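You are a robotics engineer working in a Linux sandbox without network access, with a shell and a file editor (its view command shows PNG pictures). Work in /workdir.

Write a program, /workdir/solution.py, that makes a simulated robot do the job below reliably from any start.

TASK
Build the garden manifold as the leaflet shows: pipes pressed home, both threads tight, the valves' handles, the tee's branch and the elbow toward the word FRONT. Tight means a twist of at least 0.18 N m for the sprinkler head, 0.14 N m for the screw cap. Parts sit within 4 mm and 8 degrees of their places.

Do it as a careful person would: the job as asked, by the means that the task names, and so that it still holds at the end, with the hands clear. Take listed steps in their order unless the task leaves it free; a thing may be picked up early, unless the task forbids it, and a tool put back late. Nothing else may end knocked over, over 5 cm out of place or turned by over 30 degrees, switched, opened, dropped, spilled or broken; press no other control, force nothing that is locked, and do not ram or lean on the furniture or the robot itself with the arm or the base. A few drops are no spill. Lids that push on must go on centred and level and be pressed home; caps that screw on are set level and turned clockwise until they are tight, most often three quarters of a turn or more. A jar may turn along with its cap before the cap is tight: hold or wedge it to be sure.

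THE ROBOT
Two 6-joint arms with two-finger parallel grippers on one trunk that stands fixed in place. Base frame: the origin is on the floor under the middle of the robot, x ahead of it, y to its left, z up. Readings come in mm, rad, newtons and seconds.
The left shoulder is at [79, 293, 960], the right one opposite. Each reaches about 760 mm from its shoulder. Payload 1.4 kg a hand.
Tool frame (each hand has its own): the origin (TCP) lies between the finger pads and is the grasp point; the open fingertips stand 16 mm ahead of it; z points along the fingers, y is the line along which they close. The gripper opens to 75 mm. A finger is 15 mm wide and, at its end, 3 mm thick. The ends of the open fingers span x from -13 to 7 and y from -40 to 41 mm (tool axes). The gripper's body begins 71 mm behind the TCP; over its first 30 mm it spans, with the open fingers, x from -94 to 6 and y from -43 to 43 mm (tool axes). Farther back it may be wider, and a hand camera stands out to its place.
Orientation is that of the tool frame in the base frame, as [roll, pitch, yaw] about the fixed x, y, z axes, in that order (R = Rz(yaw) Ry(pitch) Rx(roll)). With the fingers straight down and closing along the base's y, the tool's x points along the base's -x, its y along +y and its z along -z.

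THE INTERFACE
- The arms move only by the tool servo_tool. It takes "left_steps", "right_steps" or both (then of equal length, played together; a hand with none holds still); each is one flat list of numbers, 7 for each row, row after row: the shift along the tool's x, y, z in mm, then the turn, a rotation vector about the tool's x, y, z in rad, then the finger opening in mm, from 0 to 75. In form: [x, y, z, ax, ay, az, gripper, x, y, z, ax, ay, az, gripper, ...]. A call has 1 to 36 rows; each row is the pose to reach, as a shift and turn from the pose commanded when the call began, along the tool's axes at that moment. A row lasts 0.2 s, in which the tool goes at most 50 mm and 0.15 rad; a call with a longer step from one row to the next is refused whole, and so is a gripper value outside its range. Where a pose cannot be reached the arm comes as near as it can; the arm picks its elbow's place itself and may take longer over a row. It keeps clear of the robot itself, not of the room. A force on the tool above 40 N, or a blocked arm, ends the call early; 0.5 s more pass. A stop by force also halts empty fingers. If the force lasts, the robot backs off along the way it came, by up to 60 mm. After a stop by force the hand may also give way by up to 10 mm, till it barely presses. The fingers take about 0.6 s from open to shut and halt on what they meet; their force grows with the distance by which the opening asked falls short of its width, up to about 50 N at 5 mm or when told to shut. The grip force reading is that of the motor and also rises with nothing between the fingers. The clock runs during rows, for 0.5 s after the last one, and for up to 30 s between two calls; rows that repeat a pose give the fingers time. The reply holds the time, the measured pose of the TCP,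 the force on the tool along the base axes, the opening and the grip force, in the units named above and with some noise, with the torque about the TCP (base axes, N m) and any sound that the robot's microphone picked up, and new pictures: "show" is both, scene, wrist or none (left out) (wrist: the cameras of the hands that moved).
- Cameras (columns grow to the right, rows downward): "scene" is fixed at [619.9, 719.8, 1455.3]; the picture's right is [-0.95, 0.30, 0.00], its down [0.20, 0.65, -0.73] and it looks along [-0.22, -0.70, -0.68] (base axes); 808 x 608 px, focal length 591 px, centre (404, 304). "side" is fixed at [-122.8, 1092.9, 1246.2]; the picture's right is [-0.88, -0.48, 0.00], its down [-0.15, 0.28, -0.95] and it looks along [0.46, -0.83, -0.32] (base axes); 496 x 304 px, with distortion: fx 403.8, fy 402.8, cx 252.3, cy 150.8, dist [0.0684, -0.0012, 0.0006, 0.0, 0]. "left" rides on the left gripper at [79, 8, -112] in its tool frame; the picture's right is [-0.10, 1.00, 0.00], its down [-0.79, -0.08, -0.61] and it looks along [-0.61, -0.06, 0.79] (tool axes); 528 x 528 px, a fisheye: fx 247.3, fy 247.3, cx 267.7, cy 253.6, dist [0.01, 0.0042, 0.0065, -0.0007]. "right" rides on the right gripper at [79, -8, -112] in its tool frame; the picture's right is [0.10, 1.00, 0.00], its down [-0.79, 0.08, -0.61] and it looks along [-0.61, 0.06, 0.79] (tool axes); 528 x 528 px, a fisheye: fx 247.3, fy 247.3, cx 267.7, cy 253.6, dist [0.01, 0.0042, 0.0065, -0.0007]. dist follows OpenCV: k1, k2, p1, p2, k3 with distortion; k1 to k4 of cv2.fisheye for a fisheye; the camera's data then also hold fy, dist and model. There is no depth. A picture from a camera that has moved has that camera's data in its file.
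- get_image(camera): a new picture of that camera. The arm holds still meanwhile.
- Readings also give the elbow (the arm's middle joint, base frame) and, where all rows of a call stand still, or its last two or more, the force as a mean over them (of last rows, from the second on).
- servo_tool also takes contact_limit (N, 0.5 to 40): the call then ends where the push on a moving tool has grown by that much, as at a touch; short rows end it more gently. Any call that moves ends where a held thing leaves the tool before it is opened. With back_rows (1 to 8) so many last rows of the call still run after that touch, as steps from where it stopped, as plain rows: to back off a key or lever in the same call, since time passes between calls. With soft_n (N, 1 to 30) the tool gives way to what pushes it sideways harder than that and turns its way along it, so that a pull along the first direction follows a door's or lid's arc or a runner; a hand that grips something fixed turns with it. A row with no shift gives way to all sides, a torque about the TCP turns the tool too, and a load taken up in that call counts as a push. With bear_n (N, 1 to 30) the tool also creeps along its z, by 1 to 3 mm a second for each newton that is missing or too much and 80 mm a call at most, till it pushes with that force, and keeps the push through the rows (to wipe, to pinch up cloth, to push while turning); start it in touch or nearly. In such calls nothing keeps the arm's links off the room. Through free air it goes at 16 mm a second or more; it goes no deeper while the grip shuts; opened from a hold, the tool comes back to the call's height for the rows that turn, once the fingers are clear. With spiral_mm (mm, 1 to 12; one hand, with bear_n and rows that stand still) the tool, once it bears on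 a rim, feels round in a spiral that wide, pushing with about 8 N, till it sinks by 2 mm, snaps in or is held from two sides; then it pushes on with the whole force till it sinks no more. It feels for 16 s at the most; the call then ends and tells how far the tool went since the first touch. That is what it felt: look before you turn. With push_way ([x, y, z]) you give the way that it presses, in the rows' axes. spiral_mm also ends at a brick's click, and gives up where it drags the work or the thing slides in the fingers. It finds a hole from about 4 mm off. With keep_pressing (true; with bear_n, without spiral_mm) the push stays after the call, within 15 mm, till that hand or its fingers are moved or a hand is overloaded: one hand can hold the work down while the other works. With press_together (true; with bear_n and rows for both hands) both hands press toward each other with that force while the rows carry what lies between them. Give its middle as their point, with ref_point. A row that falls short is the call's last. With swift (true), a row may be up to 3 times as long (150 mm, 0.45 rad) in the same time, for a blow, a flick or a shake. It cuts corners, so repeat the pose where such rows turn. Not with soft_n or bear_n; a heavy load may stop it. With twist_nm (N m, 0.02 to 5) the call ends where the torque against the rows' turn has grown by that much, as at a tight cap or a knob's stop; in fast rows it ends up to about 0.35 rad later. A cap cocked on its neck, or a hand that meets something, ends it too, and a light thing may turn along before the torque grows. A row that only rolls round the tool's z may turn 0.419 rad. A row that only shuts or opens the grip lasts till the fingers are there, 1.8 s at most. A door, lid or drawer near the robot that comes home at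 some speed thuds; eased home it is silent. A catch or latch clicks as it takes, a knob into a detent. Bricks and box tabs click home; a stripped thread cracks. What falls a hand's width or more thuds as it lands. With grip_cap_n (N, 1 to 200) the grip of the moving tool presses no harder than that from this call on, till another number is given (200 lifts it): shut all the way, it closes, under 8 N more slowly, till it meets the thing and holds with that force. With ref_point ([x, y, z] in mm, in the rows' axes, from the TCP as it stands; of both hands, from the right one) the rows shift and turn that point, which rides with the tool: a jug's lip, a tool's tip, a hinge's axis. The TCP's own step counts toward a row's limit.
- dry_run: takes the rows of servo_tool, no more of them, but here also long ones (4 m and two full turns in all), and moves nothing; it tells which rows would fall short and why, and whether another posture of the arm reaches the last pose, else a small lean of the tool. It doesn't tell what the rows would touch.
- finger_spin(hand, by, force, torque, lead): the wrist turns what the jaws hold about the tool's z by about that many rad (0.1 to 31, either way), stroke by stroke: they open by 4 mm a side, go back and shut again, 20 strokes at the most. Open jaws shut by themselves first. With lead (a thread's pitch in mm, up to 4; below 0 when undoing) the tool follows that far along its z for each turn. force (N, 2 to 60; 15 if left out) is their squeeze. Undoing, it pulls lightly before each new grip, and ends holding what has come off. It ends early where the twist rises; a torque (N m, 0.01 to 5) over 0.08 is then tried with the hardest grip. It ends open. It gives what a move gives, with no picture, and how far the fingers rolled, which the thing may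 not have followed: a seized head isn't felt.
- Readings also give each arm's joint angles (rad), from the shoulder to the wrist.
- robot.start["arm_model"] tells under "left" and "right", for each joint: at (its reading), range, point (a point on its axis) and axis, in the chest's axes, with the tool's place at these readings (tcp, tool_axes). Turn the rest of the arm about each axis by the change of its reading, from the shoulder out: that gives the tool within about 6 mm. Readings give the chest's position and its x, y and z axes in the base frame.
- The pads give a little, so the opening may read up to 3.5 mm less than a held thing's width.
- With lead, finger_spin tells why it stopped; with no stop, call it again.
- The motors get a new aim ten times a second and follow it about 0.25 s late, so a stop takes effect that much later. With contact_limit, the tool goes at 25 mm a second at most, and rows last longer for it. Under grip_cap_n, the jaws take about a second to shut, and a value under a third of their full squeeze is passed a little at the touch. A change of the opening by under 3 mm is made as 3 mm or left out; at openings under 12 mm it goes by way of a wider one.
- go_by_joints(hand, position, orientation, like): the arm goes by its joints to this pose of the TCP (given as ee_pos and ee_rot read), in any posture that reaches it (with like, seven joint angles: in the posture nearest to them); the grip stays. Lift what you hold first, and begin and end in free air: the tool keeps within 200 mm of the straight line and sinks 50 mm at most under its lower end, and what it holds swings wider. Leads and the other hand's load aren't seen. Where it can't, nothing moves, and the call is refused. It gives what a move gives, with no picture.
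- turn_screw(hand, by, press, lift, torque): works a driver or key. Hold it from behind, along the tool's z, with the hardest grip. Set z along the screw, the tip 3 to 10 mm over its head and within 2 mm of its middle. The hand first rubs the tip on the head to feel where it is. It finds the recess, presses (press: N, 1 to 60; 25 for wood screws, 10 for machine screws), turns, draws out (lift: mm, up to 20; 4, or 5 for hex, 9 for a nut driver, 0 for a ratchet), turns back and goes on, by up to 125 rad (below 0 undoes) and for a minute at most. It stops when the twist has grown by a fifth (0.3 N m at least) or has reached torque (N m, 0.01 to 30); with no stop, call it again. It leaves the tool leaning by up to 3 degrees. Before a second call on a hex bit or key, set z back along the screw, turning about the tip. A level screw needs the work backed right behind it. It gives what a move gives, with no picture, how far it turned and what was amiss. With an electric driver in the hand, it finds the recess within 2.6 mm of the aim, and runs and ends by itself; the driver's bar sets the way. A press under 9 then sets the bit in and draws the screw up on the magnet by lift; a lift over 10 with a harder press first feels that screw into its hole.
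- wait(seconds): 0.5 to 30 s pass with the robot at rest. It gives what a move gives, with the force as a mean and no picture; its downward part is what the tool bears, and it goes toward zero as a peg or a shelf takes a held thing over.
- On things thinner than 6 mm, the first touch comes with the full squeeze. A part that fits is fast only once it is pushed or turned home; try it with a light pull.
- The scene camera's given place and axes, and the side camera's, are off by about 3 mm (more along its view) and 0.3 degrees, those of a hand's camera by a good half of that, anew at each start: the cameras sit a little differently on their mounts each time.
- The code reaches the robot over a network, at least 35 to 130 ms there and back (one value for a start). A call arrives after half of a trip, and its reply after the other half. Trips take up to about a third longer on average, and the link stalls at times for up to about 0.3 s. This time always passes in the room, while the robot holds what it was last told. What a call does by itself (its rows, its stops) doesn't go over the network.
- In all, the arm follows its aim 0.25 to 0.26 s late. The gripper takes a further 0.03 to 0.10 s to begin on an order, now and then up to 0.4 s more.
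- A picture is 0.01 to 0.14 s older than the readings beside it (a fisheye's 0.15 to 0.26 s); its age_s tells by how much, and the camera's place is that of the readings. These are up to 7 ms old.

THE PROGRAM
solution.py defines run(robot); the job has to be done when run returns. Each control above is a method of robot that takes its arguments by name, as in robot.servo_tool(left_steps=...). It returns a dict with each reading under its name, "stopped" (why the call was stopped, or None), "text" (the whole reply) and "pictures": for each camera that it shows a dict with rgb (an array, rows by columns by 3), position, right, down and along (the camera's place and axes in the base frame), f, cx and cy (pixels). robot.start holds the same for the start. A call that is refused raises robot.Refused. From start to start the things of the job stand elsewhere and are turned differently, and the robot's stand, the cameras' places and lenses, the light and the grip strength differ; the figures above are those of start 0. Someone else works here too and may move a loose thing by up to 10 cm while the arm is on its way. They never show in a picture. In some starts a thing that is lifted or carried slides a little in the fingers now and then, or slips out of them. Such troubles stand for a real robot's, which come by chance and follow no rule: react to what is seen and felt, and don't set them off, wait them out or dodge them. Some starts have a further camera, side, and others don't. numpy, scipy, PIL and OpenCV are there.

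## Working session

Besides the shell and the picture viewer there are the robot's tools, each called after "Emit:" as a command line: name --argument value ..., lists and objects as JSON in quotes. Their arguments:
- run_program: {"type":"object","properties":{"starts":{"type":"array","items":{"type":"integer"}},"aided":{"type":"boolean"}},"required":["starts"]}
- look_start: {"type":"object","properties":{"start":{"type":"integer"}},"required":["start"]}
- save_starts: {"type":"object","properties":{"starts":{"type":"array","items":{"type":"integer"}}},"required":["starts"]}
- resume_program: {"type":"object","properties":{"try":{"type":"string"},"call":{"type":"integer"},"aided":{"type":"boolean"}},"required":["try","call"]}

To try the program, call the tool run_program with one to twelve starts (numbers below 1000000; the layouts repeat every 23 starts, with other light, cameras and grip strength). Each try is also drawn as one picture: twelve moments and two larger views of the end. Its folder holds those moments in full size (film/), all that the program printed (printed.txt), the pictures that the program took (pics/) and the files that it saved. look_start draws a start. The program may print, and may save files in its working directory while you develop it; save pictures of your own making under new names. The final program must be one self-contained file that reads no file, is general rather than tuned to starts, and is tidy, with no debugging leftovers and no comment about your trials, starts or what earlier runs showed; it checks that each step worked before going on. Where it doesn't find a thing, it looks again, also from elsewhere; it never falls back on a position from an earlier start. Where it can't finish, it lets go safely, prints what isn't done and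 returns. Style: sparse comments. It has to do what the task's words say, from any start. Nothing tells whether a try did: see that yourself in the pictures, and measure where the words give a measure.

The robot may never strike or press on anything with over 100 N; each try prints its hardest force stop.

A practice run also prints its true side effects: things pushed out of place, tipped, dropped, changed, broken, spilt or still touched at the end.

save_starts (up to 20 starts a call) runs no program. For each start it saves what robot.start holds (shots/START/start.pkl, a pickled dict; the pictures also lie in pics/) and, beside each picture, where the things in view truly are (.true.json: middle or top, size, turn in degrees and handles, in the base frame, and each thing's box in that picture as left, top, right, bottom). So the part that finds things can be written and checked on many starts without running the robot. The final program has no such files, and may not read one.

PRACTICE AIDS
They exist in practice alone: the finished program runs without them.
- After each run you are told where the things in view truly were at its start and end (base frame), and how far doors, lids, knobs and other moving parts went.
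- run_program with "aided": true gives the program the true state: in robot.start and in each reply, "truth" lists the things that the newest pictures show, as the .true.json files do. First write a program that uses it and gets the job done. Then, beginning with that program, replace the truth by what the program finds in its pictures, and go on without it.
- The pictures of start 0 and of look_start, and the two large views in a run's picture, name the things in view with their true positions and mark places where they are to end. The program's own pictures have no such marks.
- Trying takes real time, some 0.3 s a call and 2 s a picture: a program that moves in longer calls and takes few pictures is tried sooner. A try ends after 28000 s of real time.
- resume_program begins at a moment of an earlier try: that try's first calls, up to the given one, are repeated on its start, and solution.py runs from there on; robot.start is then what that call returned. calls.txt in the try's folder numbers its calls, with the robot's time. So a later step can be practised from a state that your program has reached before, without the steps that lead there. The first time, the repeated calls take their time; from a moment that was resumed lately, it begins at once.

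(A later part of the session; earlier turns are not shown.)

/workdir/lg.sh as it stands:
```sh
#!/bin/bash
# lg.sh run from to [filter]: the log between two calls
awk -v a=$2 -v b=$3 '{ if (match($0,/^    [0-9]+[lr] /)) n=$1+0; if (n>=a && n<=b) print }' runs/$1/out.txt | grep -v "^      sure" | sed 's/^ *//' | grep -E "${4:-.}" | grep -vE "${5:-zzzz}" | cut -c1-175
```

```bash
cd /workdir && ./lg.sh 029_start97 420 1064 'fitted|>grab|>regrip|==|TROUBLE' 'washer' | cut -c1-150 | head -44; ./lg.sh 029_start97 951 985 . 'second_look|standby' | cut -c1-170
```

```text
fitted blue valve True sure 37 miss (-0.4 0.1 -23.5) askew 0.8  T(-0.1 -0.1 0.5) t0 y111.0 |  T(0.6 -1.0 -0.5) t0 y111.0
>install #420 t=968 == red valve
>grab #420 t=968 red valve R at(511 -410 728) axis(0.0 -0.0 1.0) tilt52 reach463 grip(-2 0 71) cost0.7 play16
>regrip #445 t=1022 
fitted red valve True sure 54 miss (-0.3 0.0 -23.8) askew -15.3  T(-1.1 -0.8 0.3) t0 y95.0 |  T(-0.0 -1.0 -0.4) t0 y111.0
>grab #449 t=1028 red valve R at(408 -55 827) axis(0.0 -0.0 1.0) tilt6 reach425 grip(0 1 47) cost0.2 play16
fitted red valve True sure 45 miss (-0.4 0.0 -23.7) askew -0.3  T(-0.3 -0.8 0.3) t0 y111.0 |  T(0.5 -1.1 -0.3) t0 y111.0
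>install #462 t=1055 == tee
>grab #462 t=1055 tee R at(510 -465 728) axis(0.0 -0.0 1.0) tilt15 reach480 grip(-1 0 69) cost0.3 play16
fitted tee True sure 47 miss (-0.4 -0.0 -23.1) askew -0.0  T(-1.1 -0.4 -0.5) t1 y111.0 |  T(0.3 -0.7 -0.3) t0 y111.0
fitted adaptor True sure 55 miss (-0.2 -0.0 -22.9) askew 0.0  T(-2.1 -1.0 0.9) t0 y-130.0 |  T(-0.2 -1.1 0.2) t0 y111.0
fitted adaptor True sure 58 miss (-0.2 -0.0 -23.1) askew 0.0  T(-1.9 -0.9 1.0) t0 y-130.0 |  T(-0.1 -1.1 0.4) t0 y111.0
!!TROUBLE grab 550 the right arm has fallen short
fitted adaptor True sure 54 miss (-0.2 -0.0 -23.2) askew 0.0  T(-1.9 -1.1 1.1) t0 y-130.0 |  T(0.1 -1.2 0.3) t0 y111.0
fitted adaptor True sure 58 miss (-0.2 -0.0 -23.1) askew 0.0  T(-2.1 -1.2 1.1) t0 y-130.0 |  T(0.1 -1.3 0.4) t0 y111.0
fitted adaptor True sure 57 miss (-0.2 -0.0 -23.2) askew 0.0  T(-2.0 -1.1 1.0) t0 y-130.0 |  T(0.3 -1.1 0.3) t0 y111.0
fitted adaptor True sure 55 miss (-0.2 -0.0 -23.1) askew 0.0  T(-1.9 -1.1 1.0) t0 y-130.0 |  T(0.4 -1.1 0.3) t0 y111.0
!!TROUBLE reach_for 620 the right arm has fallen short
fitted adaptor True sure 56 miss (-0.2 -0.0 -23.0) askew 0.0  T(-1.9 -0.9 1.0) t0 y-130.0 |  T(0.1 -1.0 0.4) t0 y111.0
fitted adaptor True sure 53 miss (-0.2 0.0 -23.0) askew 0.0  T(-1.9 -0.8 1.3) t0 y-130.0 |  T(0.3 -1.3 0.4) t0 y111.0
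fitted adaptor True sure 55 miss (-0.2 0.0 -23.1) askew 0.0  T(-1.8 -0.9 1.4) t0 y-130.0 |  T(0.0 -1.4 0.4) t0 y111.0
fitted adaptor True sure 56 miss (-0.2 -0.0 -23.1) askew 0.0  T(-1.9 -0.9 1.1) t0 y-130.0 |  T(0.3 -1.0 0.4) t0 y111.0
fitted adaptor True sure 55 miss (-0.2 -0.0 -23.2) askew 0.0  T(-1.8 -0.9 1.0) t0 y-130.0 |  T(-0.0 -1.1 0.4) t0 y111.0
fitted adaptor True sure 54 miss (-0.2 -0.0 -23.3) askew 0.0  T(-1.9 -0.9 1.3) t0 y-130.0 |  T(0.1 -1.1 0.5) t0 y111.0
>install #721 t=1972 == stub pipe
>grab #721 t=1972 stub pipe R at(381 239 729) axis(0.0 -0.0 1.0) tilt36 reach627 grip(0 0 50) cost0.6 play16
!!TROUBLE grab 731 the fingers missed the stub pipe
fitted blue valve True sure 44 miss (-0.2 0.0 -23.7) askew -0.4  T(0.4 -0.5 1.3) t0 y111.0 |  T(0.6 -1.6 0.4) t0 y111.0
>grab #736 t=2025 stub pipe R at(341 298 729) axis(0.0 -0.0 1.0) tilt45 reach660 grip(0 0 50) cost0.6 play16
!!TROUBLE reach_for 737 the stub pipe is not where it was
>grab #737 t=2036 stub pipe L at(403 307 729) axis(0.0 -0.0 1.0) tilt36 reach343 grip(0 0 42) cost0.2 play16
fitted stub pipe True sure 50 miss (-0.2 -0.0 -23.0) askew -0.0  T(-80.0 421.3 -152.0) t0 y-77.0 |  T(0.7 -1.6 0.5) t0 y111.0
>install #765 t=2093 == stub pipe
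>grab #769 t=2108 stub pipe L at(400 233 729) axis(0.0 0.0 1.0) tilt21 reach347 grip(0 0 50) cost0.1 play16
fitted stub pipe True sure 32 miss (-0.3 0.0 -24.0) askew -0.0  T(-50.0 342.1 -151.3) t0 y-77.0 |  T(1.4 -2.0 0.5) t0 y111.0
>install #796 t=2165 == stub pipe
>grab #796 t=2165 stub pipe L at(357 289 729) axis(0.0 -0.0 1.0) tilt21 reach297 grip(0 0 50) cost0.1 play16
fitted stub pipe True sure 31 miss (-0.2 0.0 -23.8) askew -0.0  T(-2.3 -1.8 -0.3) t0 y-107.0 |  T(1.2 -1.3 0.5) t0 y111.0
>install #825 t=2226 == hose tail
>grab #825 t=2226 hose tail R at(419 -382 728) axis(0.0 0.0 1.0) tilt14 reach367 grip(-2 0 23) cost0.3 play16
fitted hose tail True sure 54 miss (-0.3 0.0 -23.2) askew -0.0  T(-2.8 -0.7 0.1) t0 y-114.0 |  T(0.8 -1.3 0.5) t0 y111.0
>install #854 t=2286 == elbow
>grab #854 t=2286 elbow R at(419 -437 729) axis(-0.0 -0.0 1.0) tilt4 reach383 grip(0 0 24) cost0.2 play16
>regrip #897 t=2374 
951l travel<try_view g75.0 F(2 -2 -0) Tz-0.03 miss(-0.4 0.0 -22.7) lean1.0 s0 T(-3.7 -1.2 -1.6) t0 y-51.0 |0 T(0.1 -1.6 0.4) t0 y111.0
fitted screw cap True sure 48 miss (-0.1 0.0 -11.1) askew -0.0  T(-0.5 -0.6 -1.4) t0 y123.0 |  T(0.1 -1.6 0.4) t0 y111.0
>install #951 t=2523 == red valve
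>press_home #951 t=2523 
>regrip #951 t=2523 
>grab #951 t=2523 red valve R at(408 -54 826) axis(0.0 -0.0 1.0) tilt59 reach422 grip(0 4 44) cost0.6 play16
>reach_for #951 t=2523 
952l travel<park g75.0 F(1 -1 -1) Tz-0.02 miss(-0.0 -0.0 -23.5) lean1.2 askew23.5
953r travel<reach_for g52.7 F(-1 -1 1) Tz0.05 miss(-0.7 -0.6 -23.5) lean1.0 askew22.1 s50 T(-0.4 0.8 0.8) t0 y134.0 |82 T(0.3 -1.7 0.5) t0 y111.0
954r _go2<reach_for g52.7 F(-0 -2 -0) Tz0.02 miss(-0.4 -0.3 -23.5) lean0.9 askew22.3 s44 T(-0.6 0.5 0.8) t0 y134.0 |73 T(0.3 -1.7 0.5) t0 y111.0
955r _go2<close_in g52.7 F(-1 -1 1) Tz0.04 miss(-0.1 -0.1 -23.5) lean0.8 askew22.2 s38 T(-0.7 0.4 0.7) t0 y134.0 |77 T(0.4 -1.7 0.5) t0 y111.0
956r _go2<close_in g52.7 F(-0 -0 -1) Tz0.04 miss(-0.0 0.1 -23.5) lean0.7 askew22.3 s45 T(-0.9 0.3 0.7) t0 y134.0 |76 T(0.4 -1.6 0.5) t0 y111.0
957r pinch<grasp g35.9 F(1 -0 0) Tz0.00 miss(-0.0 0.1 -23.5) lean0.7 askew22.3
958r pinch<grasp g35.9 F(0 0 -0) Tz-0.03 miss(-0.0 0.1 -23.5) lean0.7 askew22.3
959r touch<sink g35.9 F(0 -0 -1) Tz-0.03 miss(-0.7 0.0 -23.4) lean0.9 askew22.1
960r review_guided<sink g35.9 F(1 -0 1) Tz-0.02 miss(-0.3 0.1 -23.3) lean0.8 askew22.0 hand(-1.4 0.1 12.8) s36 T(-0.3 -0.9 0.6) t0 y134.0 |72 T(0.7 -1.8 0.5) t0 y111.0
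961r touch<turn_part g35.9 F(-1 -1 -0) Tz0.02 miss(0.4 -0.4 -23.2) lean0.9 askew0.0
962r review_guided<face_front g35.9 F(-1 -2 -1) Tz0.03 miss(-0.1 0.2 -23.3) lean1.2 askew0.1 hand(-1.1 0.0 12.4) s44 T(-0.2 -0.2 0.6) t1 y112.0 |75 T(0.9 -1.7 0.5) t0 y11
>leave #962 t=2546 
963r touch<relax g35.9 F(-1 -1 0) Tz0.03 miss(-0.4 0.7 -23.3) lean1.2 askew0.3
964r let_go<leave g52.1 F(-1 -1 0) Tz0.05 miss(-0.3 0.1 -22.3) lean0.8 askew0.3
965r _go2<let_go g52.1 F(1 1 -0) Tz0.03 miss(-0.3 0.1 -23.4) lean0.9 askew0.2 s60 T(0.3 -0.4 0.7) t0 y112.0 |70 T(0.9 -2.0 0.4) t0 y111.0
fitted red valve True sure 45 miss (-0.3 0.1 -23.5) askew 8.3  T(0.9 -1.3 0.8) t0 y112.0 |  T(0.9 -2.0 0.4) t0 y111.0
>regrip #965 t=2550 
>grab #965 t=2550 red valve L at(407 -54 826) axis(0.0 -0.0 1.0) tilt29 reach495 grip(0 2 46) cost0.6 play16
>reach_for #965 t=2550 
966r travel<park g52.1 F(0 1 -0) Tz-0.01 miss(-0.3 0.1 -23.5) lean0.8 askew8.3
968l travel<reach_for g52.9 F(-0 2 -0) Tz0.01 miss(1.4 0.2 -23.5) lean0.4 askew8.8 s51 T(-0.3 -1.2 0.5) t0 y112.0 |0 T(0.7 -1.8 0.3) t0 y111.0
969l _go2<reach_for g52.9 F(1 -1 0) Tz0.07 miss(1.1 0.5 -23.4) lean0.5 askew8.9 s0 T(-0.0 -1.3 0.5) t0 y112.0 |0 T(0.7 -1.7 0.3) t0 y111.0
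970l _go2<close_in g52.9 F(-0 -0 1) Tz0.03 miss(1.2 0.7 -23.5) lean0.6 askew8.8 s0 T(-0.1 -1.4 0.4) t0 y112.0 |0 T(0.7 -1.6 0.3) t0 y111.0
971l _go2<close_in g52.9 F(-2 2 -0) Tz0.00 miss(1.3 0.8 -23.5) lean0.7 askew8.8 s0 T(-0.2 -1.4 0.4) t0 y112.0 |0 T(0.8 -1.6 0.3) t0 y111.0
972l _go2<close_in g52.9 F(-1 0 -1) Tz-0.02 miss(1.3 0.9 -23.5) lean0.7 askew8.8 s0 T(-0.2 -1.4 0.4) t0 y112.0 |0 T(0.8 -1.6 0.2) t0 y111.0
973l pinch<grasp g35.7 F(-0 1 0) Tz0.03 miss(1.3 0.9 -23.5) lean0.7 askew8.8
974l pinch<grasp g35.7 F(-0 1 2) Tz0.01 miss(1.3 0.9 -23.5) lean0.7 askew8.8
975l touch<sink g35.7 F(0 1 -2) Tz-0.01 miss(1.4 1.3 -22.4) lean0.9 askew8.9
976l review_guided<sink g35.7 F(-0 1 -0) Tz-0.02 miss(0.0 0.1 -23.1) lean1.4 askew8.7 hand(4.9 0.3 12.1) s0 T(0.5 -1.6 0.1) t1 y110.0 |0 T(1.0 -1.7 0.2) t0 y111.0
977l touch<turn_part g35.7 F(1 -3 0) Tz0.02 miss(0.5 -0.6 -22.7) lean0.6 askew0.4
978l review_guided<face_front g35.7 F(1 -2 -0) Tz0.02 miss(-0.1 0.1 -23.4) lean0.8 askew0.5 hand(4.7 0.1 12.1) s0 T(0.3 -1.4 0.3) t1 y102.0 |0 T(0.7 -1.3 0.1) t0 y111.0
>leave #978 t=2583 
979l touch<relax g35.7 F(0 -0 0) Tz-0.01 miss(-0.1 -0.1 -23.3) lean0.8 askew0.5
980l let_go<leave g51.7 F(-0 0 0) Tz0.03 miss(-0.2 0.1 -22.3) lean0.7 askew0.5
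981l _go2<let_go g51.7 F(0 -0 -0) Tz-0.03 miss(-0.3 0.1 -22.4) lean0.4 askew0.7 s55 T(0.4 -2.0 -0.7) t0 y102.0 |0 T(0.5 -1.5 0.1) t0 y111.0
fitted red valve True sure 25 miss (-0.2 0.1 -22.4) askew 9.0  T(0.7 -3.0 -0.7) t0 y102.0 |  T(0.5 -1.5 0.1) t0 y111.0
>regrip #981 t=2587 
>grab #981 t=2587 red valve L at(407 -55 828) axis(0.0 -0.0 1.0) tilt29 reach496 grip(0 2 46) cost0.6 play16
>reach_for #981 t=2587 
982l travel<reach_for g51.7 F(-0 3 -1) Tz0.00 miss(0.2 -0.4 -22.5) lean0.5 askew8.9 s55 T(0.5 -2.7 -0.6) t0 y102.0 |0 T(0.7 -1.6 0.1) t0 y111.0
983l _go2<reach_for g51.7 F(-0 -1 1) Tz-0.01 miss(-0.5 -0.1 -22.5) lean0.8 askew9.0 s0 T(1.0 -2.9 -0.6) t0 y102.0 |0 T(0.6 -1.5 0.1) t0 y111.0
984l _go2<close_in g51.7 F(-1 -1 -0) Tz0.01 miss(-0.4 -0.1 -22.6) lean0.8 askew8.9 s0 T(0.9 -2.8 -0.5) t0 y102.0 |0 T(0.6 -1.4 0.1) t0 y111.0
985l _go2<close_in g51.7 F(1 -2 -0) Tz-0.01 miss(-0.2 -0.5 -22.7) lean0.7 askew8.8 s0 T(0.6 -2.5 -0.4) t0 y102.0 |0 T(0.6 -1.4 0.0) t0 y111.0
```

```bash
cd /workdir; ls; wc -l src/*; cat mk.sh go.sh lg.sh
```

```text
D.json
D1.json
armfit.py
calib.pkl
calib.py
calib1.pkl
cam.py
col1.py
col2.py
colours.npy
colours.pkl
dev.py
dv.py
dv2.py
e.py
e1.py
e2.py
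e3.py
ed.py
exp_common.py
fric.npy
go.sh
harness.py
kin.py
leaf.py
lg.sh
mk.sh
models_dev.py
o1.txt
o2.txt
pics
pv.py
q.py
reg.pkl
reg.py
runs
sheet.py
shots
solution.py
src
start0
t1.py
t10.py
t11.py
t12.py
t13.py
t14.py
t15.py
t16.py
t17.py
t18.py
t19.py
t2.py
t20.py
t21.py
t22.py
t23.py
t24.py
t25.py
t26.py
t27.py
t28.py
t29.py
t3.py
t30.py
t31.py
t32.py
t33.py
t34.py
t35.py
t36.py
t37.py
t38.py
t39.py
t4.py
t40.py
t41.py
t42.py
t43.py
t44.py
t45.py
t46.py
t47.py
t48.py
t49.py
t5.py
t50.py
t51.py
t6.py
t7.py
t8.py
t9.py
tr.py
trace.py
v
x1.py
x10.py
x2.py
x3.py
x4.py
x5.py
x6.py
x7.py
x8.py
x9.py
x_common.py
x_fric.py
x_fric2.py
x_survey.py
zoom.py
    91 src/a_geometry.py
   147 src/b_shapes.py
    90 src/bb_parts.py
    65 src/c_camera.py
    86 src/cc_colour.py
    76 src/d_outline.py
    54 src/e_kinematics.py
    72 src/f_match.py
   133 src/g_world.py
   243 src/h_arm.py
    64 src/i_clear.py
   110 src/j_grips.py
   282 src/k_find.py
    65 src/l_paths.py
   252 src/m_cell.py
   173 src/n_routes.py
    54 src/o_joints.py
   181 src/p_hands.py
   305 src/q_fit.py
   167 src/r_job.py
  2710 total
#!/bin/bash
# mk.sh experiment.py : solution.py = src + experiment
cat src/*.py > solution.py; for f in "$@"; do echo >> solution.py; echo >> solution.py; cat $f >> solution.py; done
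python -c "import ast;ast.parse(open('solution.py').read())"
#!/bin/bash
# go.sh [run call] [extra.py..]: traced solution.py, resumed if run and call are given
if [[ "$1" =~ ^[0-9] ]]; then echo "RESUME=('/workdir/runs/$1',$2)" > v/resume.py; shift 2; else echo "RESUME=()" > v/resume.py; fi
./mk.sh harness.py v/resume.py "$@" trace.py
#!/bin/bash
# lg.sh run from to [filter]: the log between two calls
awk -v a=$2 -v b=$3 '{ if (match($0,/^    [0-9]+[lr] /)) n=$1+0; if (n>=a && n<=b) print }' runs/$1/out.txt | grep -v "^      sure" | sed 's/^ *//' | grep -E "${4:-.}" | grep -vE "${5:-zzzz}" | cut -c1-175
```

```bash
cd /workdir; cp -r src v/src_ctx14; cat src/a_geometry.py src/b_shapes.py src/bb_parts.py src/c_camera.py
```

```text
import re
from contextlib import suppress
from copy import copy
from functools import lru_cache
from itertools import product

import cv2
import numpy as np
from scipy.linalg import block_diag
from scipy.sparse.csgraph import dijkstra
from scipy.spatial import ConvexHull
from scipy.spatial.transform import Rotation

UP = np.array([0.0, 0.0, 1.0])
DEG = np.pi / 180


class Trouble(Exception):
    """A step has not worked."""


class NoWay(Trouble):
    """An arm cannot get to a pose."""


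class Lost(Trouble):
    """A part is nowhere to be seen."""


# ---------------------------------------------------------------- rigid poses (4 x 4, mm)

def unit(v):
    v = np.asarray(v, float)
    return v / np.maximum(np.linalg.norm(v, axis=-1, keepdims=True), 1e-12)


def norm(v):
    return np.linalg.norm(v, axis=-1)


def dot(a, b):
    return np.einsum('...i,...i->...', a, b)


def wrap(angle):
    return (angle + np.pi) % (2 * np.pi) - np.pi


def pose(shift=(0, 0, 0), rotation=np.eye(3)):
    shift, rotation = np.asarray(shift, float), np.asarray(rotation, float)
    T = np.zeros(np.broadcast_shapes(shift.shape[:-1], rotation.shape[:-2]) + (4, 4))
    T[..., :3, :3], T[..., :3, 3], T[..., 3, 3] = rotation, shift, 1
    return T


def turn(axis, angle):
    """Pose turned about axis 0, 1 or 2; angle may be an array."""
    angle = np.asarray(angle, float)
    T = np.zeros(angle.shape + (4, 4)) + np.eye(4)
    i, j = (axis + 1) % 3, (axis + 2) % 3
    T[..., i, i] = T[..., j, j] = np.cos(angle)
    T[..., j, i], T[..., i, j] = np.sin(angle), -np.sin(angle)
    return T


def inverse(T):
    R = np.swapaxes(T[..., :3, :3], -1, -2)
    return pose(-(R @ T[..., :3, 3:])[..., 0], R)


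def apply(T, points):
    return np.asarray(points, float) @ np.swapaxes(T[..., :3, :3], -1, -2) + (
        T[..., None, :3, 3] if T.ndim > 2 else T[:3, 3])


def nudged(T, step):
    """T shifted by step[:3] and turned about its own origin by step[3:], in base axes."""
    return pose(T[..., :3, 3] + step[:3], Rotation.from_rotvec(step[3:]).as_matrix() @ T[..., :3, :3])


def offset(T, start):
    """The step that nudges start into T."""
    return np.r_[T[:3, 3] - start[:3, 3], Rotation.from_matrix(T[:3, :3] @ start[:3, :3].T).as_rotvec()]


def shifted(T, shift):
    return pose(T[..., :3, 3] + shift, T[..., :3, :3])


def angle_between(a, b):
    return np.arccos(np.clip(dot(unit(a), unit(b)), -1, 1))


# ---------------------------------------------------------------- shapes

TABLE, WOOD, PLANK, GREY, BLACK, WHITE, YELLOW, ORANGE, GREEN, RED, BLUE, BRASS, ROBOT, HOLE, UNKNOWN = range(15)


def lathe(sections, origin=(0, 0, 0), axis=UP, bores=(0, 0), inside=HOLE):
    """Cones on one axis, each (from, to, radius, radius, material); bores show as discs on the ends."""
    origin, axis = np.array(origin, float), np.array(axis, float)
    ends = (sections[0][0], sections[-1][1])
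    discs = [(z - 0.03, z + 0.03, r, r, inside) for z, r in zip(ends, bores) if r]
    return [('cone', origin + a * axis, origin + b * axis, ra, rb, material)
            for a, b, ra, rb, material in list(sections) + discs]


def block(corners, material):
    return [('block', np.array(corners, float), material)]


def box(xs, ys, zs, material):
    return block([(x, y, z) for x in xs for y in ys for z in zs], material)


def hexagon(zs, radius, material, x=0.0):
    return block([(x + radius * np.sin(k * np.pi / 3), radius * np.cos(k * np.pi / 3), z)
                  for k in range(6) for z in zs], material)


class Shape:
    """A union of cones and convex blocks, which can be ray-cast and outlined."""

    def __init__(self, solids):
        cones = [s[1:] for s in solids if s[0] == 'cone']
        blocks = [s[1:] for s in solids if s[0] == 'block']
        self.a, b = (np.array([c[k] for c in cones]).reshape(-1, 3) for k in (0, 1))
        self.ra, self.rb = (np.array([c[k] for c in cones], float) for k in (2, 3))
        self.axis, self.length = unit(b - self.a), norm(b - self.a)
        self.side = unit(np.cross(self.axis, [0.48, 0.6, 0.64]))
        self.material = np.array([s[-1] for s in cones + blocks])
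        centres = list((self.a + b) / 2)
        radii = list(np.hypot(self.length / 2, np.maximum(self.ra, self.rb)))
        hulls, edges, self.facets = [ConvexHull(corners) for corners, _ in blocks], [], []
        self.planes = np.zeros((len(blocks), max([1] + [len(hull.equations) for hull in hulls]), 4)) + [0, 0, 1, 1e5]
        for k, hull in enumerate(hulls):
            corners = hull.points
            self.planes[k, :len(hull.equations)] = hull.equations * [1, 1, 1, -1]
            edges += [corners[list(pair)] for pair in sorted(
                tuple(np.intersect1d(hull.simplices[i], hull.simplices[j]))
                for i, near in enumerate(hull.neighbors) for j in near
                if i < j and hull.equations[i, :3] @ hull.equations[j, :3] < 0.9999)]
            self.facets += list(corners[hull.simplices])
            centres.append(corners.mean(0))
            radii.append(norm(corners - centres[-1]).max())
        self.edges = np.array(edges).reshape(-1, 2, 3)
        self.centres, self.radii = np.array(centres), np.array(radii)
        self.points = self.lines(None, 2.5)[0]
        self.centre, self.half = (self.points.min(0) + self.points.max(0)) / 2, np.ptp(self.points, axis=0) / 2
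        self.radius = norm(self.points - self.centre).max()
        grid = self.centre + self.half * np.random.default_rng(0).uniform(-1, 1, (300, 3))
        self.core = grid[self.distances(grid).min(1) < 0]

    def distances(self, points):
        """Signed distance from each point to each solid."""
        z = points @ self.axis.T - dot(self.a, self.axis)
        r = np.sqrt(np.abs(dot(points, points)[:, None] - 2 * points @ self.a.T + dot(self.a, self.a) - z * z))
        side = r - self.ra - (self.rb - self.ra) * np.clip(z / self.length, 0, 1)
        end = np.abs(z - self.length / 2) - self.length / 2
        cones = np.hypot(np.maximum(side, 0), np.maximum(end, 0)) + np.minimum(np.maximum(side, end), 0)
        blocks = [(points @ planes[:, :3].T - planes[:, 3]).max(1) for planes in self.planes]
        return np.column_stack([cones] + blocks)

    def skin(self, spacing):
        """Points all over the surface."""
        points = [self.lines(None, spacing)[0]]
        for a, axis, side, length, ra, rb in zip(self.a, self.axis, self.side, self.length, self.ra, self.rb):
            for s in np.linspace(0, 1, int(length / spacing) + 2)[1:-1]:
                r = ra + s * (rb - ra)
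                angles = np.arange(0, 2 * np.pi, spacing / max(r, spacing))[:, None]
                points.append(a + s * length * axis + r * (np.cos(angles) * side + np.sin(angles) * np.cross(axis, side)))
        for corners in self.facets:
            n = int(norm(corners - np.roll(corners, 1, 0)).max() / spacing) + 1
            points.append(np.array([(i, j, n - i - j) for i in range(n + 1) for j in range(n + 1 - i)]) / n @ corners)
        points = np.concatenate(points)
        points = points[self.distances(points).min(1) > -0.5]
        return points[np.sort(np.unique(np.round(points / spacing), axis=0, return_index=True)[1])]

    def cast(self, eye, rays):
        """Distance and solid that each ray meets first."""
        distance, solid = np.full(len(rays), np.inf), np.full(len(rays), -1)
        to = self.centres - eye
        reach = dot(to, to) - (self.radii + 0.1) ** 2
        ray, hit = np.nonzero(rays @ to.T > np.where(reach > 0, np.sqrt(np.abs(reach)), -np.inf))
        cone = hit < len(self.a)
        t = np.empty(len(ray))
        with np.errstate(all='ignore'):
            t[cone] = self.cast_cones(eye, rays[ray[cone]], hit[cone])
            planes = self.planes[hit[~cone] - len(self.a)]
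            slope = dot(planes[..., :3], rays[ray[~cone], None]) + 1e-12
            cross = (planes[..., 3] - planes[..., :3] @ eye) / slope
            enter, leave = np.where(slope < 0, cross, -np.inf), np.where(slope > 0, cross, np.inf).min(1)
            t[~cone] = np.where((enter.max(1) < leave) & (enter.max(1) > 0), enter.max(1), np.inf)
        order = np.argsort(-t)[np.count_nonzero(np.isinf(t)):]
        distance[ray[order]], solid[ray[order]] = t[order], hit[order]
        return distance, solid

    def cast_cones(self, eye, d, k):
        o, u, ra, rb, length = eye - self.a[k], self.axis[k], self.ra[k], self.rb[k], self.length[k]
        oz, dz, od, oo, slope = dot(o, u), dot(d, u), dot(o, d), dot(o, o), (rb - ra) / length
        r0 = ra + slope * oz
        a, b, c = 1 - dz * dz * (1 + slope * slope), od - oz * dz - slope * dz * r0, oo - oz * oz - r0 * r0
        t = (-b - np.sqrt(b * b - a * c)) / a
        z = oz + t * dz
        options = [np.where((z >= 0) & (z <= length) & (t > 0), t, np.inf)]
        for z, r in ((0, ra), (length, rb)):
            t = (z - oz) / dz
            options.append(np.where((oo + 2 * t * od + t * t - z * z <= r * r) & (t > 0), t, np.inf))
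        return np.min(options, 0)

    def lines(self, eye, spacing):
        """Points and tangents on all rims and edges, and on the cones' flanks as seen from eye."""
        def divide(lengths):
            counts = np.round(lengths / spacing).astype(int)
            index = np.repeat(np.arange(len(counts)), counts)
            return index, ((np.arange(counts.sum()) - (np.cumsum(counts) - counts)[index] + 0.5)
                           / counts[index])[:, None]

        other, b = np.cross(self.axis, self.side), self.a + self.axis * self.length[:, None]
        points, tangents, segments = [], [], [self.edges]
        for centre, r in ((self.a, self.ra), (b, self.rb)):
            k, s = divide(2 * np.pi * r)
            cos, sin = np.cos(2 * np.pi * s), np.sin(2 * np.pi * s)
            points.append(centre[k] + r[k, None] * (cos * self.side[k] + sin * other[k]))
            tangents.append(cos * other[k] - sin * self.side[k])
        if eye is not None:
            o = eye - self.a
            oz = dot(o, self.axis)
            out = o - oz[:, None] * self.axis
            cos = (self.ra + (self.rb - self.ra) / self.length * oz) / np.maximum(norm(out), 1e-6)
            seen, out = np.abs(cos) < 1, unit(out)
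            for sign in (-1, 1):
                way = cos[:, None] * out + sign * np.sqrt(np.abs(1 - cos ** 2))[:, None] * np.cross(self.axis, out)
                segments.append(np.stack([self.a + self.ra[:, None] * way, b + self.rb[:, None] * way], 1)[seen])
        start, end = np.concatenate(segments).transpose(1, 0, 2)
        k, s = divide(norm(end - start))
        return (np.concatenate(points + [start[k] + s * (end - start)[k]]),
                np.concatenate(tangents + [unit(end - start)[k]]))


# ---------------------------------------------------------------- the kit (z along a part, front at -y)

PIPE, FITTING, BORE = 10.8, 13.35, 11.3
FRONT = (0, -1, 0)
OUTLETS = (-170.0, -85.0, 0.0, 85.0, 170.0)
SOCKET_TOP, BOARD_TOP = 73.0, 8.5


def pipe(length, material):
    return lathe([(0, length, PIPE, PIPE, material)], bores=(9.1, 9.1))


def valve(handle):
    return (lathe([(0, 12.4, FITTING, FITTING, GREY), (12.4, 25.8, 19.7, 19.7, BLACK), (25.8, 52, 18.5, 18.5, GREY),
                   (52, 58, 18.5, FITTING, GREY), (58, 78, FITTING, FITTING, GREY)], bores=(BORE, BORE))
            + lathe([(15, 23.8, 9, 9, GREY), (23.8, 34.9, 10.3, 10.3, handle)], (0, 0, 42.3), FRONT)
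            + box((-4, 4), (-34.8, -27.7), (15.5, 69.1), handle))


def elbow():
    solids = (lathe([(0, 26, FITTING, FITTING, GREY)], bores=(BORE, 0))
              + lathe([(14, 39.8, FITTING, FITTING, GREY)], (0, 0, 40), FRONT, (0, BORE)))
    for a in np.radians([15, 45, 75]):
        solids += lathe([(-7, 7, 13.15, 13.15, GREY)], (0, 14 * np.cos(a) - 14, 26 + 14 * np.sin(a)),
                        (0, -np.sin(a), np.cos(a)))
    return solids


def header():
    tees = [(x - 38.7, x + 38.7, FITTING, FITTING, GREY) for x in OUTLETS]
    solids = box(*SLABS['header'][0], PLANK) + lathe(
        [(-229.1, -210.2, 13, 13, BRASS), (-210.2, 211, PIPE, PIPE, GREY)] + tees
        + [(211, 226, FITTING, FITTING, WHITE)], (0, 0, 33.3), (1, 0, 0))
    for x in OUTLETS[:4]:
        solids += lathe([(33.3, SOCKET_TOP, FITTING, FITTING, GREY)], (x, 0, 0), bores=(0, BORE))
    return (solids + hexagon((73, 81.3), 16.5, GREY, OUTLETS[4])
            + lathe([(33.3, 73, FITTING, FITTING, GREY), (81.3, 93.1, 9.8, 9.8, GREY)], (OUTLETS[4], 0, 0), UP, (0, 7)))


def board(name, pegs, radius, height):
    return sum([box(*slab, WOOD) for slab in SLABS[name]]
               + [lathe([(BOARD_TOP, BOARD_TOP + height, radius, radius, WOOD)], (x, y, 0)) for x, y in pegs], [])


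SLABS = {'header': [((-230, 230), (-49.7, 49.7), (0, 17.3))],
         'fittings board': [((-110, 110), (-124.9, 124.9), (0, BOARD_TOP)),
                            ((-58.5, -50.5), (-107.7, -68.7), (BOARD_TOP, 16.6))],
         'pipe board': [((-62.5, 62.5), (-125.6, 125.6), (0, BOARD_TOP))]}
FITTING_PEGS = [(x, 86.9) for x in (-54.5, 0.5, 55.5)] + [(x, 3.9) for x in (-82.5, -27.5, 27.5, 82.5)]
PIPE_PEGS = [(-32, 94), (32, 61), (-32, 31), (32, -2), (-32, -32), (32, -65), (-32, -95)]
SHAPES = {name: Shape(solids) for name, solids in {
    'header': header(),
    'fittings board': board('fittings board', FITTING_PEGS, 10, 12),
    'pipe board': board('pipe board', PIPE_PEGS, 8, 16),
    'long pipe': pipe(115, WHITE),
    'short pipe': pipe(80, GREY),
    'stub pipe': pipe(62, BLACK),
    'blue valve': valve(BLUE),
    'red valve': valve(RED),
    'tee': (lathe([(0, 10.1, 13.5, 13.5, BLACK), (10.1, 78, FITTING, FITTING, GREY)], bores=(BORE, BORE))
            + lathe([(0, 39.6, FITTING, FITTING, GREY)], (0, 0, 39.4), FRONT, (0, BORE))),
    'elbow': elbow(),
    'adaptor': (lathe([(0, 23.4, FITTING, FITTING, GREY), (32.7, 46.4, 9.7, 9.7, GREY)], bores=(BORE, 6.7))
                + hexagon((23.4, 32.7), 17.9, GREY)),
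    'hose tail': lathe([(0, 27, FITTING, FITTING, ORANGE), (27, 30.6, FITTING, 7.1, ORANGE),
                        (30.6, 55, 7.1, 7.1, ORANGE)], bores=(BORE, 5)),
    'sprinkler head': lathe([(0, 17.3, 15.9, 15.9, GREEN), (17.3, 22.3, 15.9, 9, GREEN), (22.3, 30.3, 9, 9, GREEN),
                             (30.3, 41.5, 6, 6, ORANGE), (41.5, 42, 11, 11, ORANGE), (42, 45, 11, 1, ORANGE)],
                            bores=(10, 0)),
    'screw cap': lathe([(0, 17.6, 15.6, 15.6, YELLOW), (17.6, 19, 15.6, 13, YELLOW)], bores=(10, 0)),
    'stop end': lathe([(0, 25.6, FITTING, FITTING, WHITE), (25.6, 29.5, FITTING, 1, WHITE)], bores=(BORE, 0)),
    'washer': lathe([(0, 3, 15.5, 15.5, BLACK)], bores=(10.5, 10.5), inside=UNKNOWN),
}.items()}
# a finger, with its inner face at y = 0: the tapering end and the wide root, and the outline that its own camera sees
FINGER = [[(6.4, 0, 14.7), (-5.6, 0, 15.3), (5.2, 2.2, 16.1), (-5, 2.2, 16), (-52, 0, -34), (-52, 16, -36),
           (6, 25, -54), (-52, 25, -54)] + [(x, y, -66) for x in (-52, 6) for y in (0, 25)],
          [(-52, 0, -34), (-52, 16, -36), (-94, 0, -52), (-94, 25, -54), (-52, 25, -54)]
          + [(x, y, -66) for x in (-94, -52) for y in (0, 25)]]
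FINGER_SEEN = [[(6.4, 0, 14.7), (-5.6, 0, 15.3), (-23.4, 0, -6.9), (-44.7, 0, -46.7), (15, 0, -68),
                (5.2, 2.2, 16.1), (3.5, 25.2, -49.9), (15.1, 17, -65.7), (-46.5, 8.7, -50)]]


@lru_cache(None)
def gripper(gap, own=False):
    fingers = [block(np.add(piece, [0, gap / 2, 0]) * [1, side, 1], ROBOT)
               for piece in (FINGER_SEEN if own else FINGER) for side in (-1, 1)]
    body = box((-95, -8), (-50, 50), (-200, -62), ROBOT) if own else box((-95, 6), (-45, 45), (-100, -66), ROBOT)
    return Shape(sum(fingers, body + lathe([(-200, -100, 33, 33, ROBOT)], (-44, 0, 0))))


# ---------------------------------------------------------------- cameras

class View:
    """A picture with its lens; T is the camera's pose."""

    def __init__(self, picture):
        axes = np.column_stack([picture[k] for k in ('right', 'down', 'along')])
        self.T = pose(picture['position'], Rotation.from_matrix(axes).as_matrix())
        self.focal = np.array([picture['f'], picture.get('fy', picture['f'])])
        self.middle = np.array([picture['cx'], picture['cy']])
        self.fisheye = picture.get('model') == 'fisheye'
        self.dist = np.array(picture.get('dist', np.zeros(5)), float)
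        self.rgb = np.asarray(picture['rgb'], np.float32)
        self.size, self.palette, self.hands = np.array(self.rgb.shape[1::-1]), None, []

    @property
    def eye(self):
        return self.T[:3, 3]

    def moved(self, move):
        """The same picture as if the robot had been elsewhere by this motion."""
        view = copy(self)
        view.T, view.hands = move @ self.T, [Body('hand', hand.shape, move @ hand.T) for hand in self.hands]
        return view

    def project(self, points, T=None):
        p = apply(inverse(self.T if T is None else T), points)
        xy, z, k = p[..., :2], p[..., 2:], self.dist
        if self.fisheye:
            r = norm(xy)[..., None] + 1e-9
            angle = np.arctan2(r, z)
            a = np.minimum(angle, 1.3) ** 2
            xy = xy / r * angle * (1 + a * (k[0] + a * (k[1] + a * (k[2] + a * k[3]))))
        else:
            xy = xy / np.maximum(z, 1e-3)
            a = np.minimum(dot(xy, xy), 1.0)[..., None]
            xy = xy * (1 + a * (k[0] + a * k[1]))
        return xy * self.focal + self.middle

    def rays(self, pixels):
        xy, k = (np.asarray(pixels, float) - self.middle) / self.focal, self.dist
        bent = r = norm(xy)[..., None] + 1e-9
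        for _ in range(4):
            a = np.minimum(r, 1.3) ** 2
            r = bent / (1 + a * (k[0] + a * (k[1] + self.fisheye * a * (k[2] + a * k[3]))))
        angle = r if self.fisheye else np.arctan(r)
        return np.concatenate([xy / bent * np.sin(angle), np.cos(angle)], -1) @ self.T[:3, :3].T

    def inside(self, pixels, margin=3):
        good = ((pixels > margin) & (pixels < self.size - 1 - margin)).all(-1)
        return good & (norm(pixels - self.middle) < 272 - margin) if self.fisheye else good

    def may_show(self, body):
        to = body.centre - self.eye
        return norm(to) < 330 + body.shape.radius and (
            angle_between(to, self.T[:3, 2]) < 1.1 + body.shape.radius / norm(to))


def sample(image, pixels):
    flat = np.asarray(pixels, np.float32).reshape(-1, 2)
    padded = np.resize(flat, (len(flat) // 1024 + 1, 1024, 2))
    values = cv2.remap(image, padded, None, cv2.INTER_LINEAR, borderMode=cv2.BORDER_REPLICATE)
    return values.reshape((-1,) + image.shape[2:])[:len(flat)].reshape(pixels.shape[:-1] + image.shape[2:])
```

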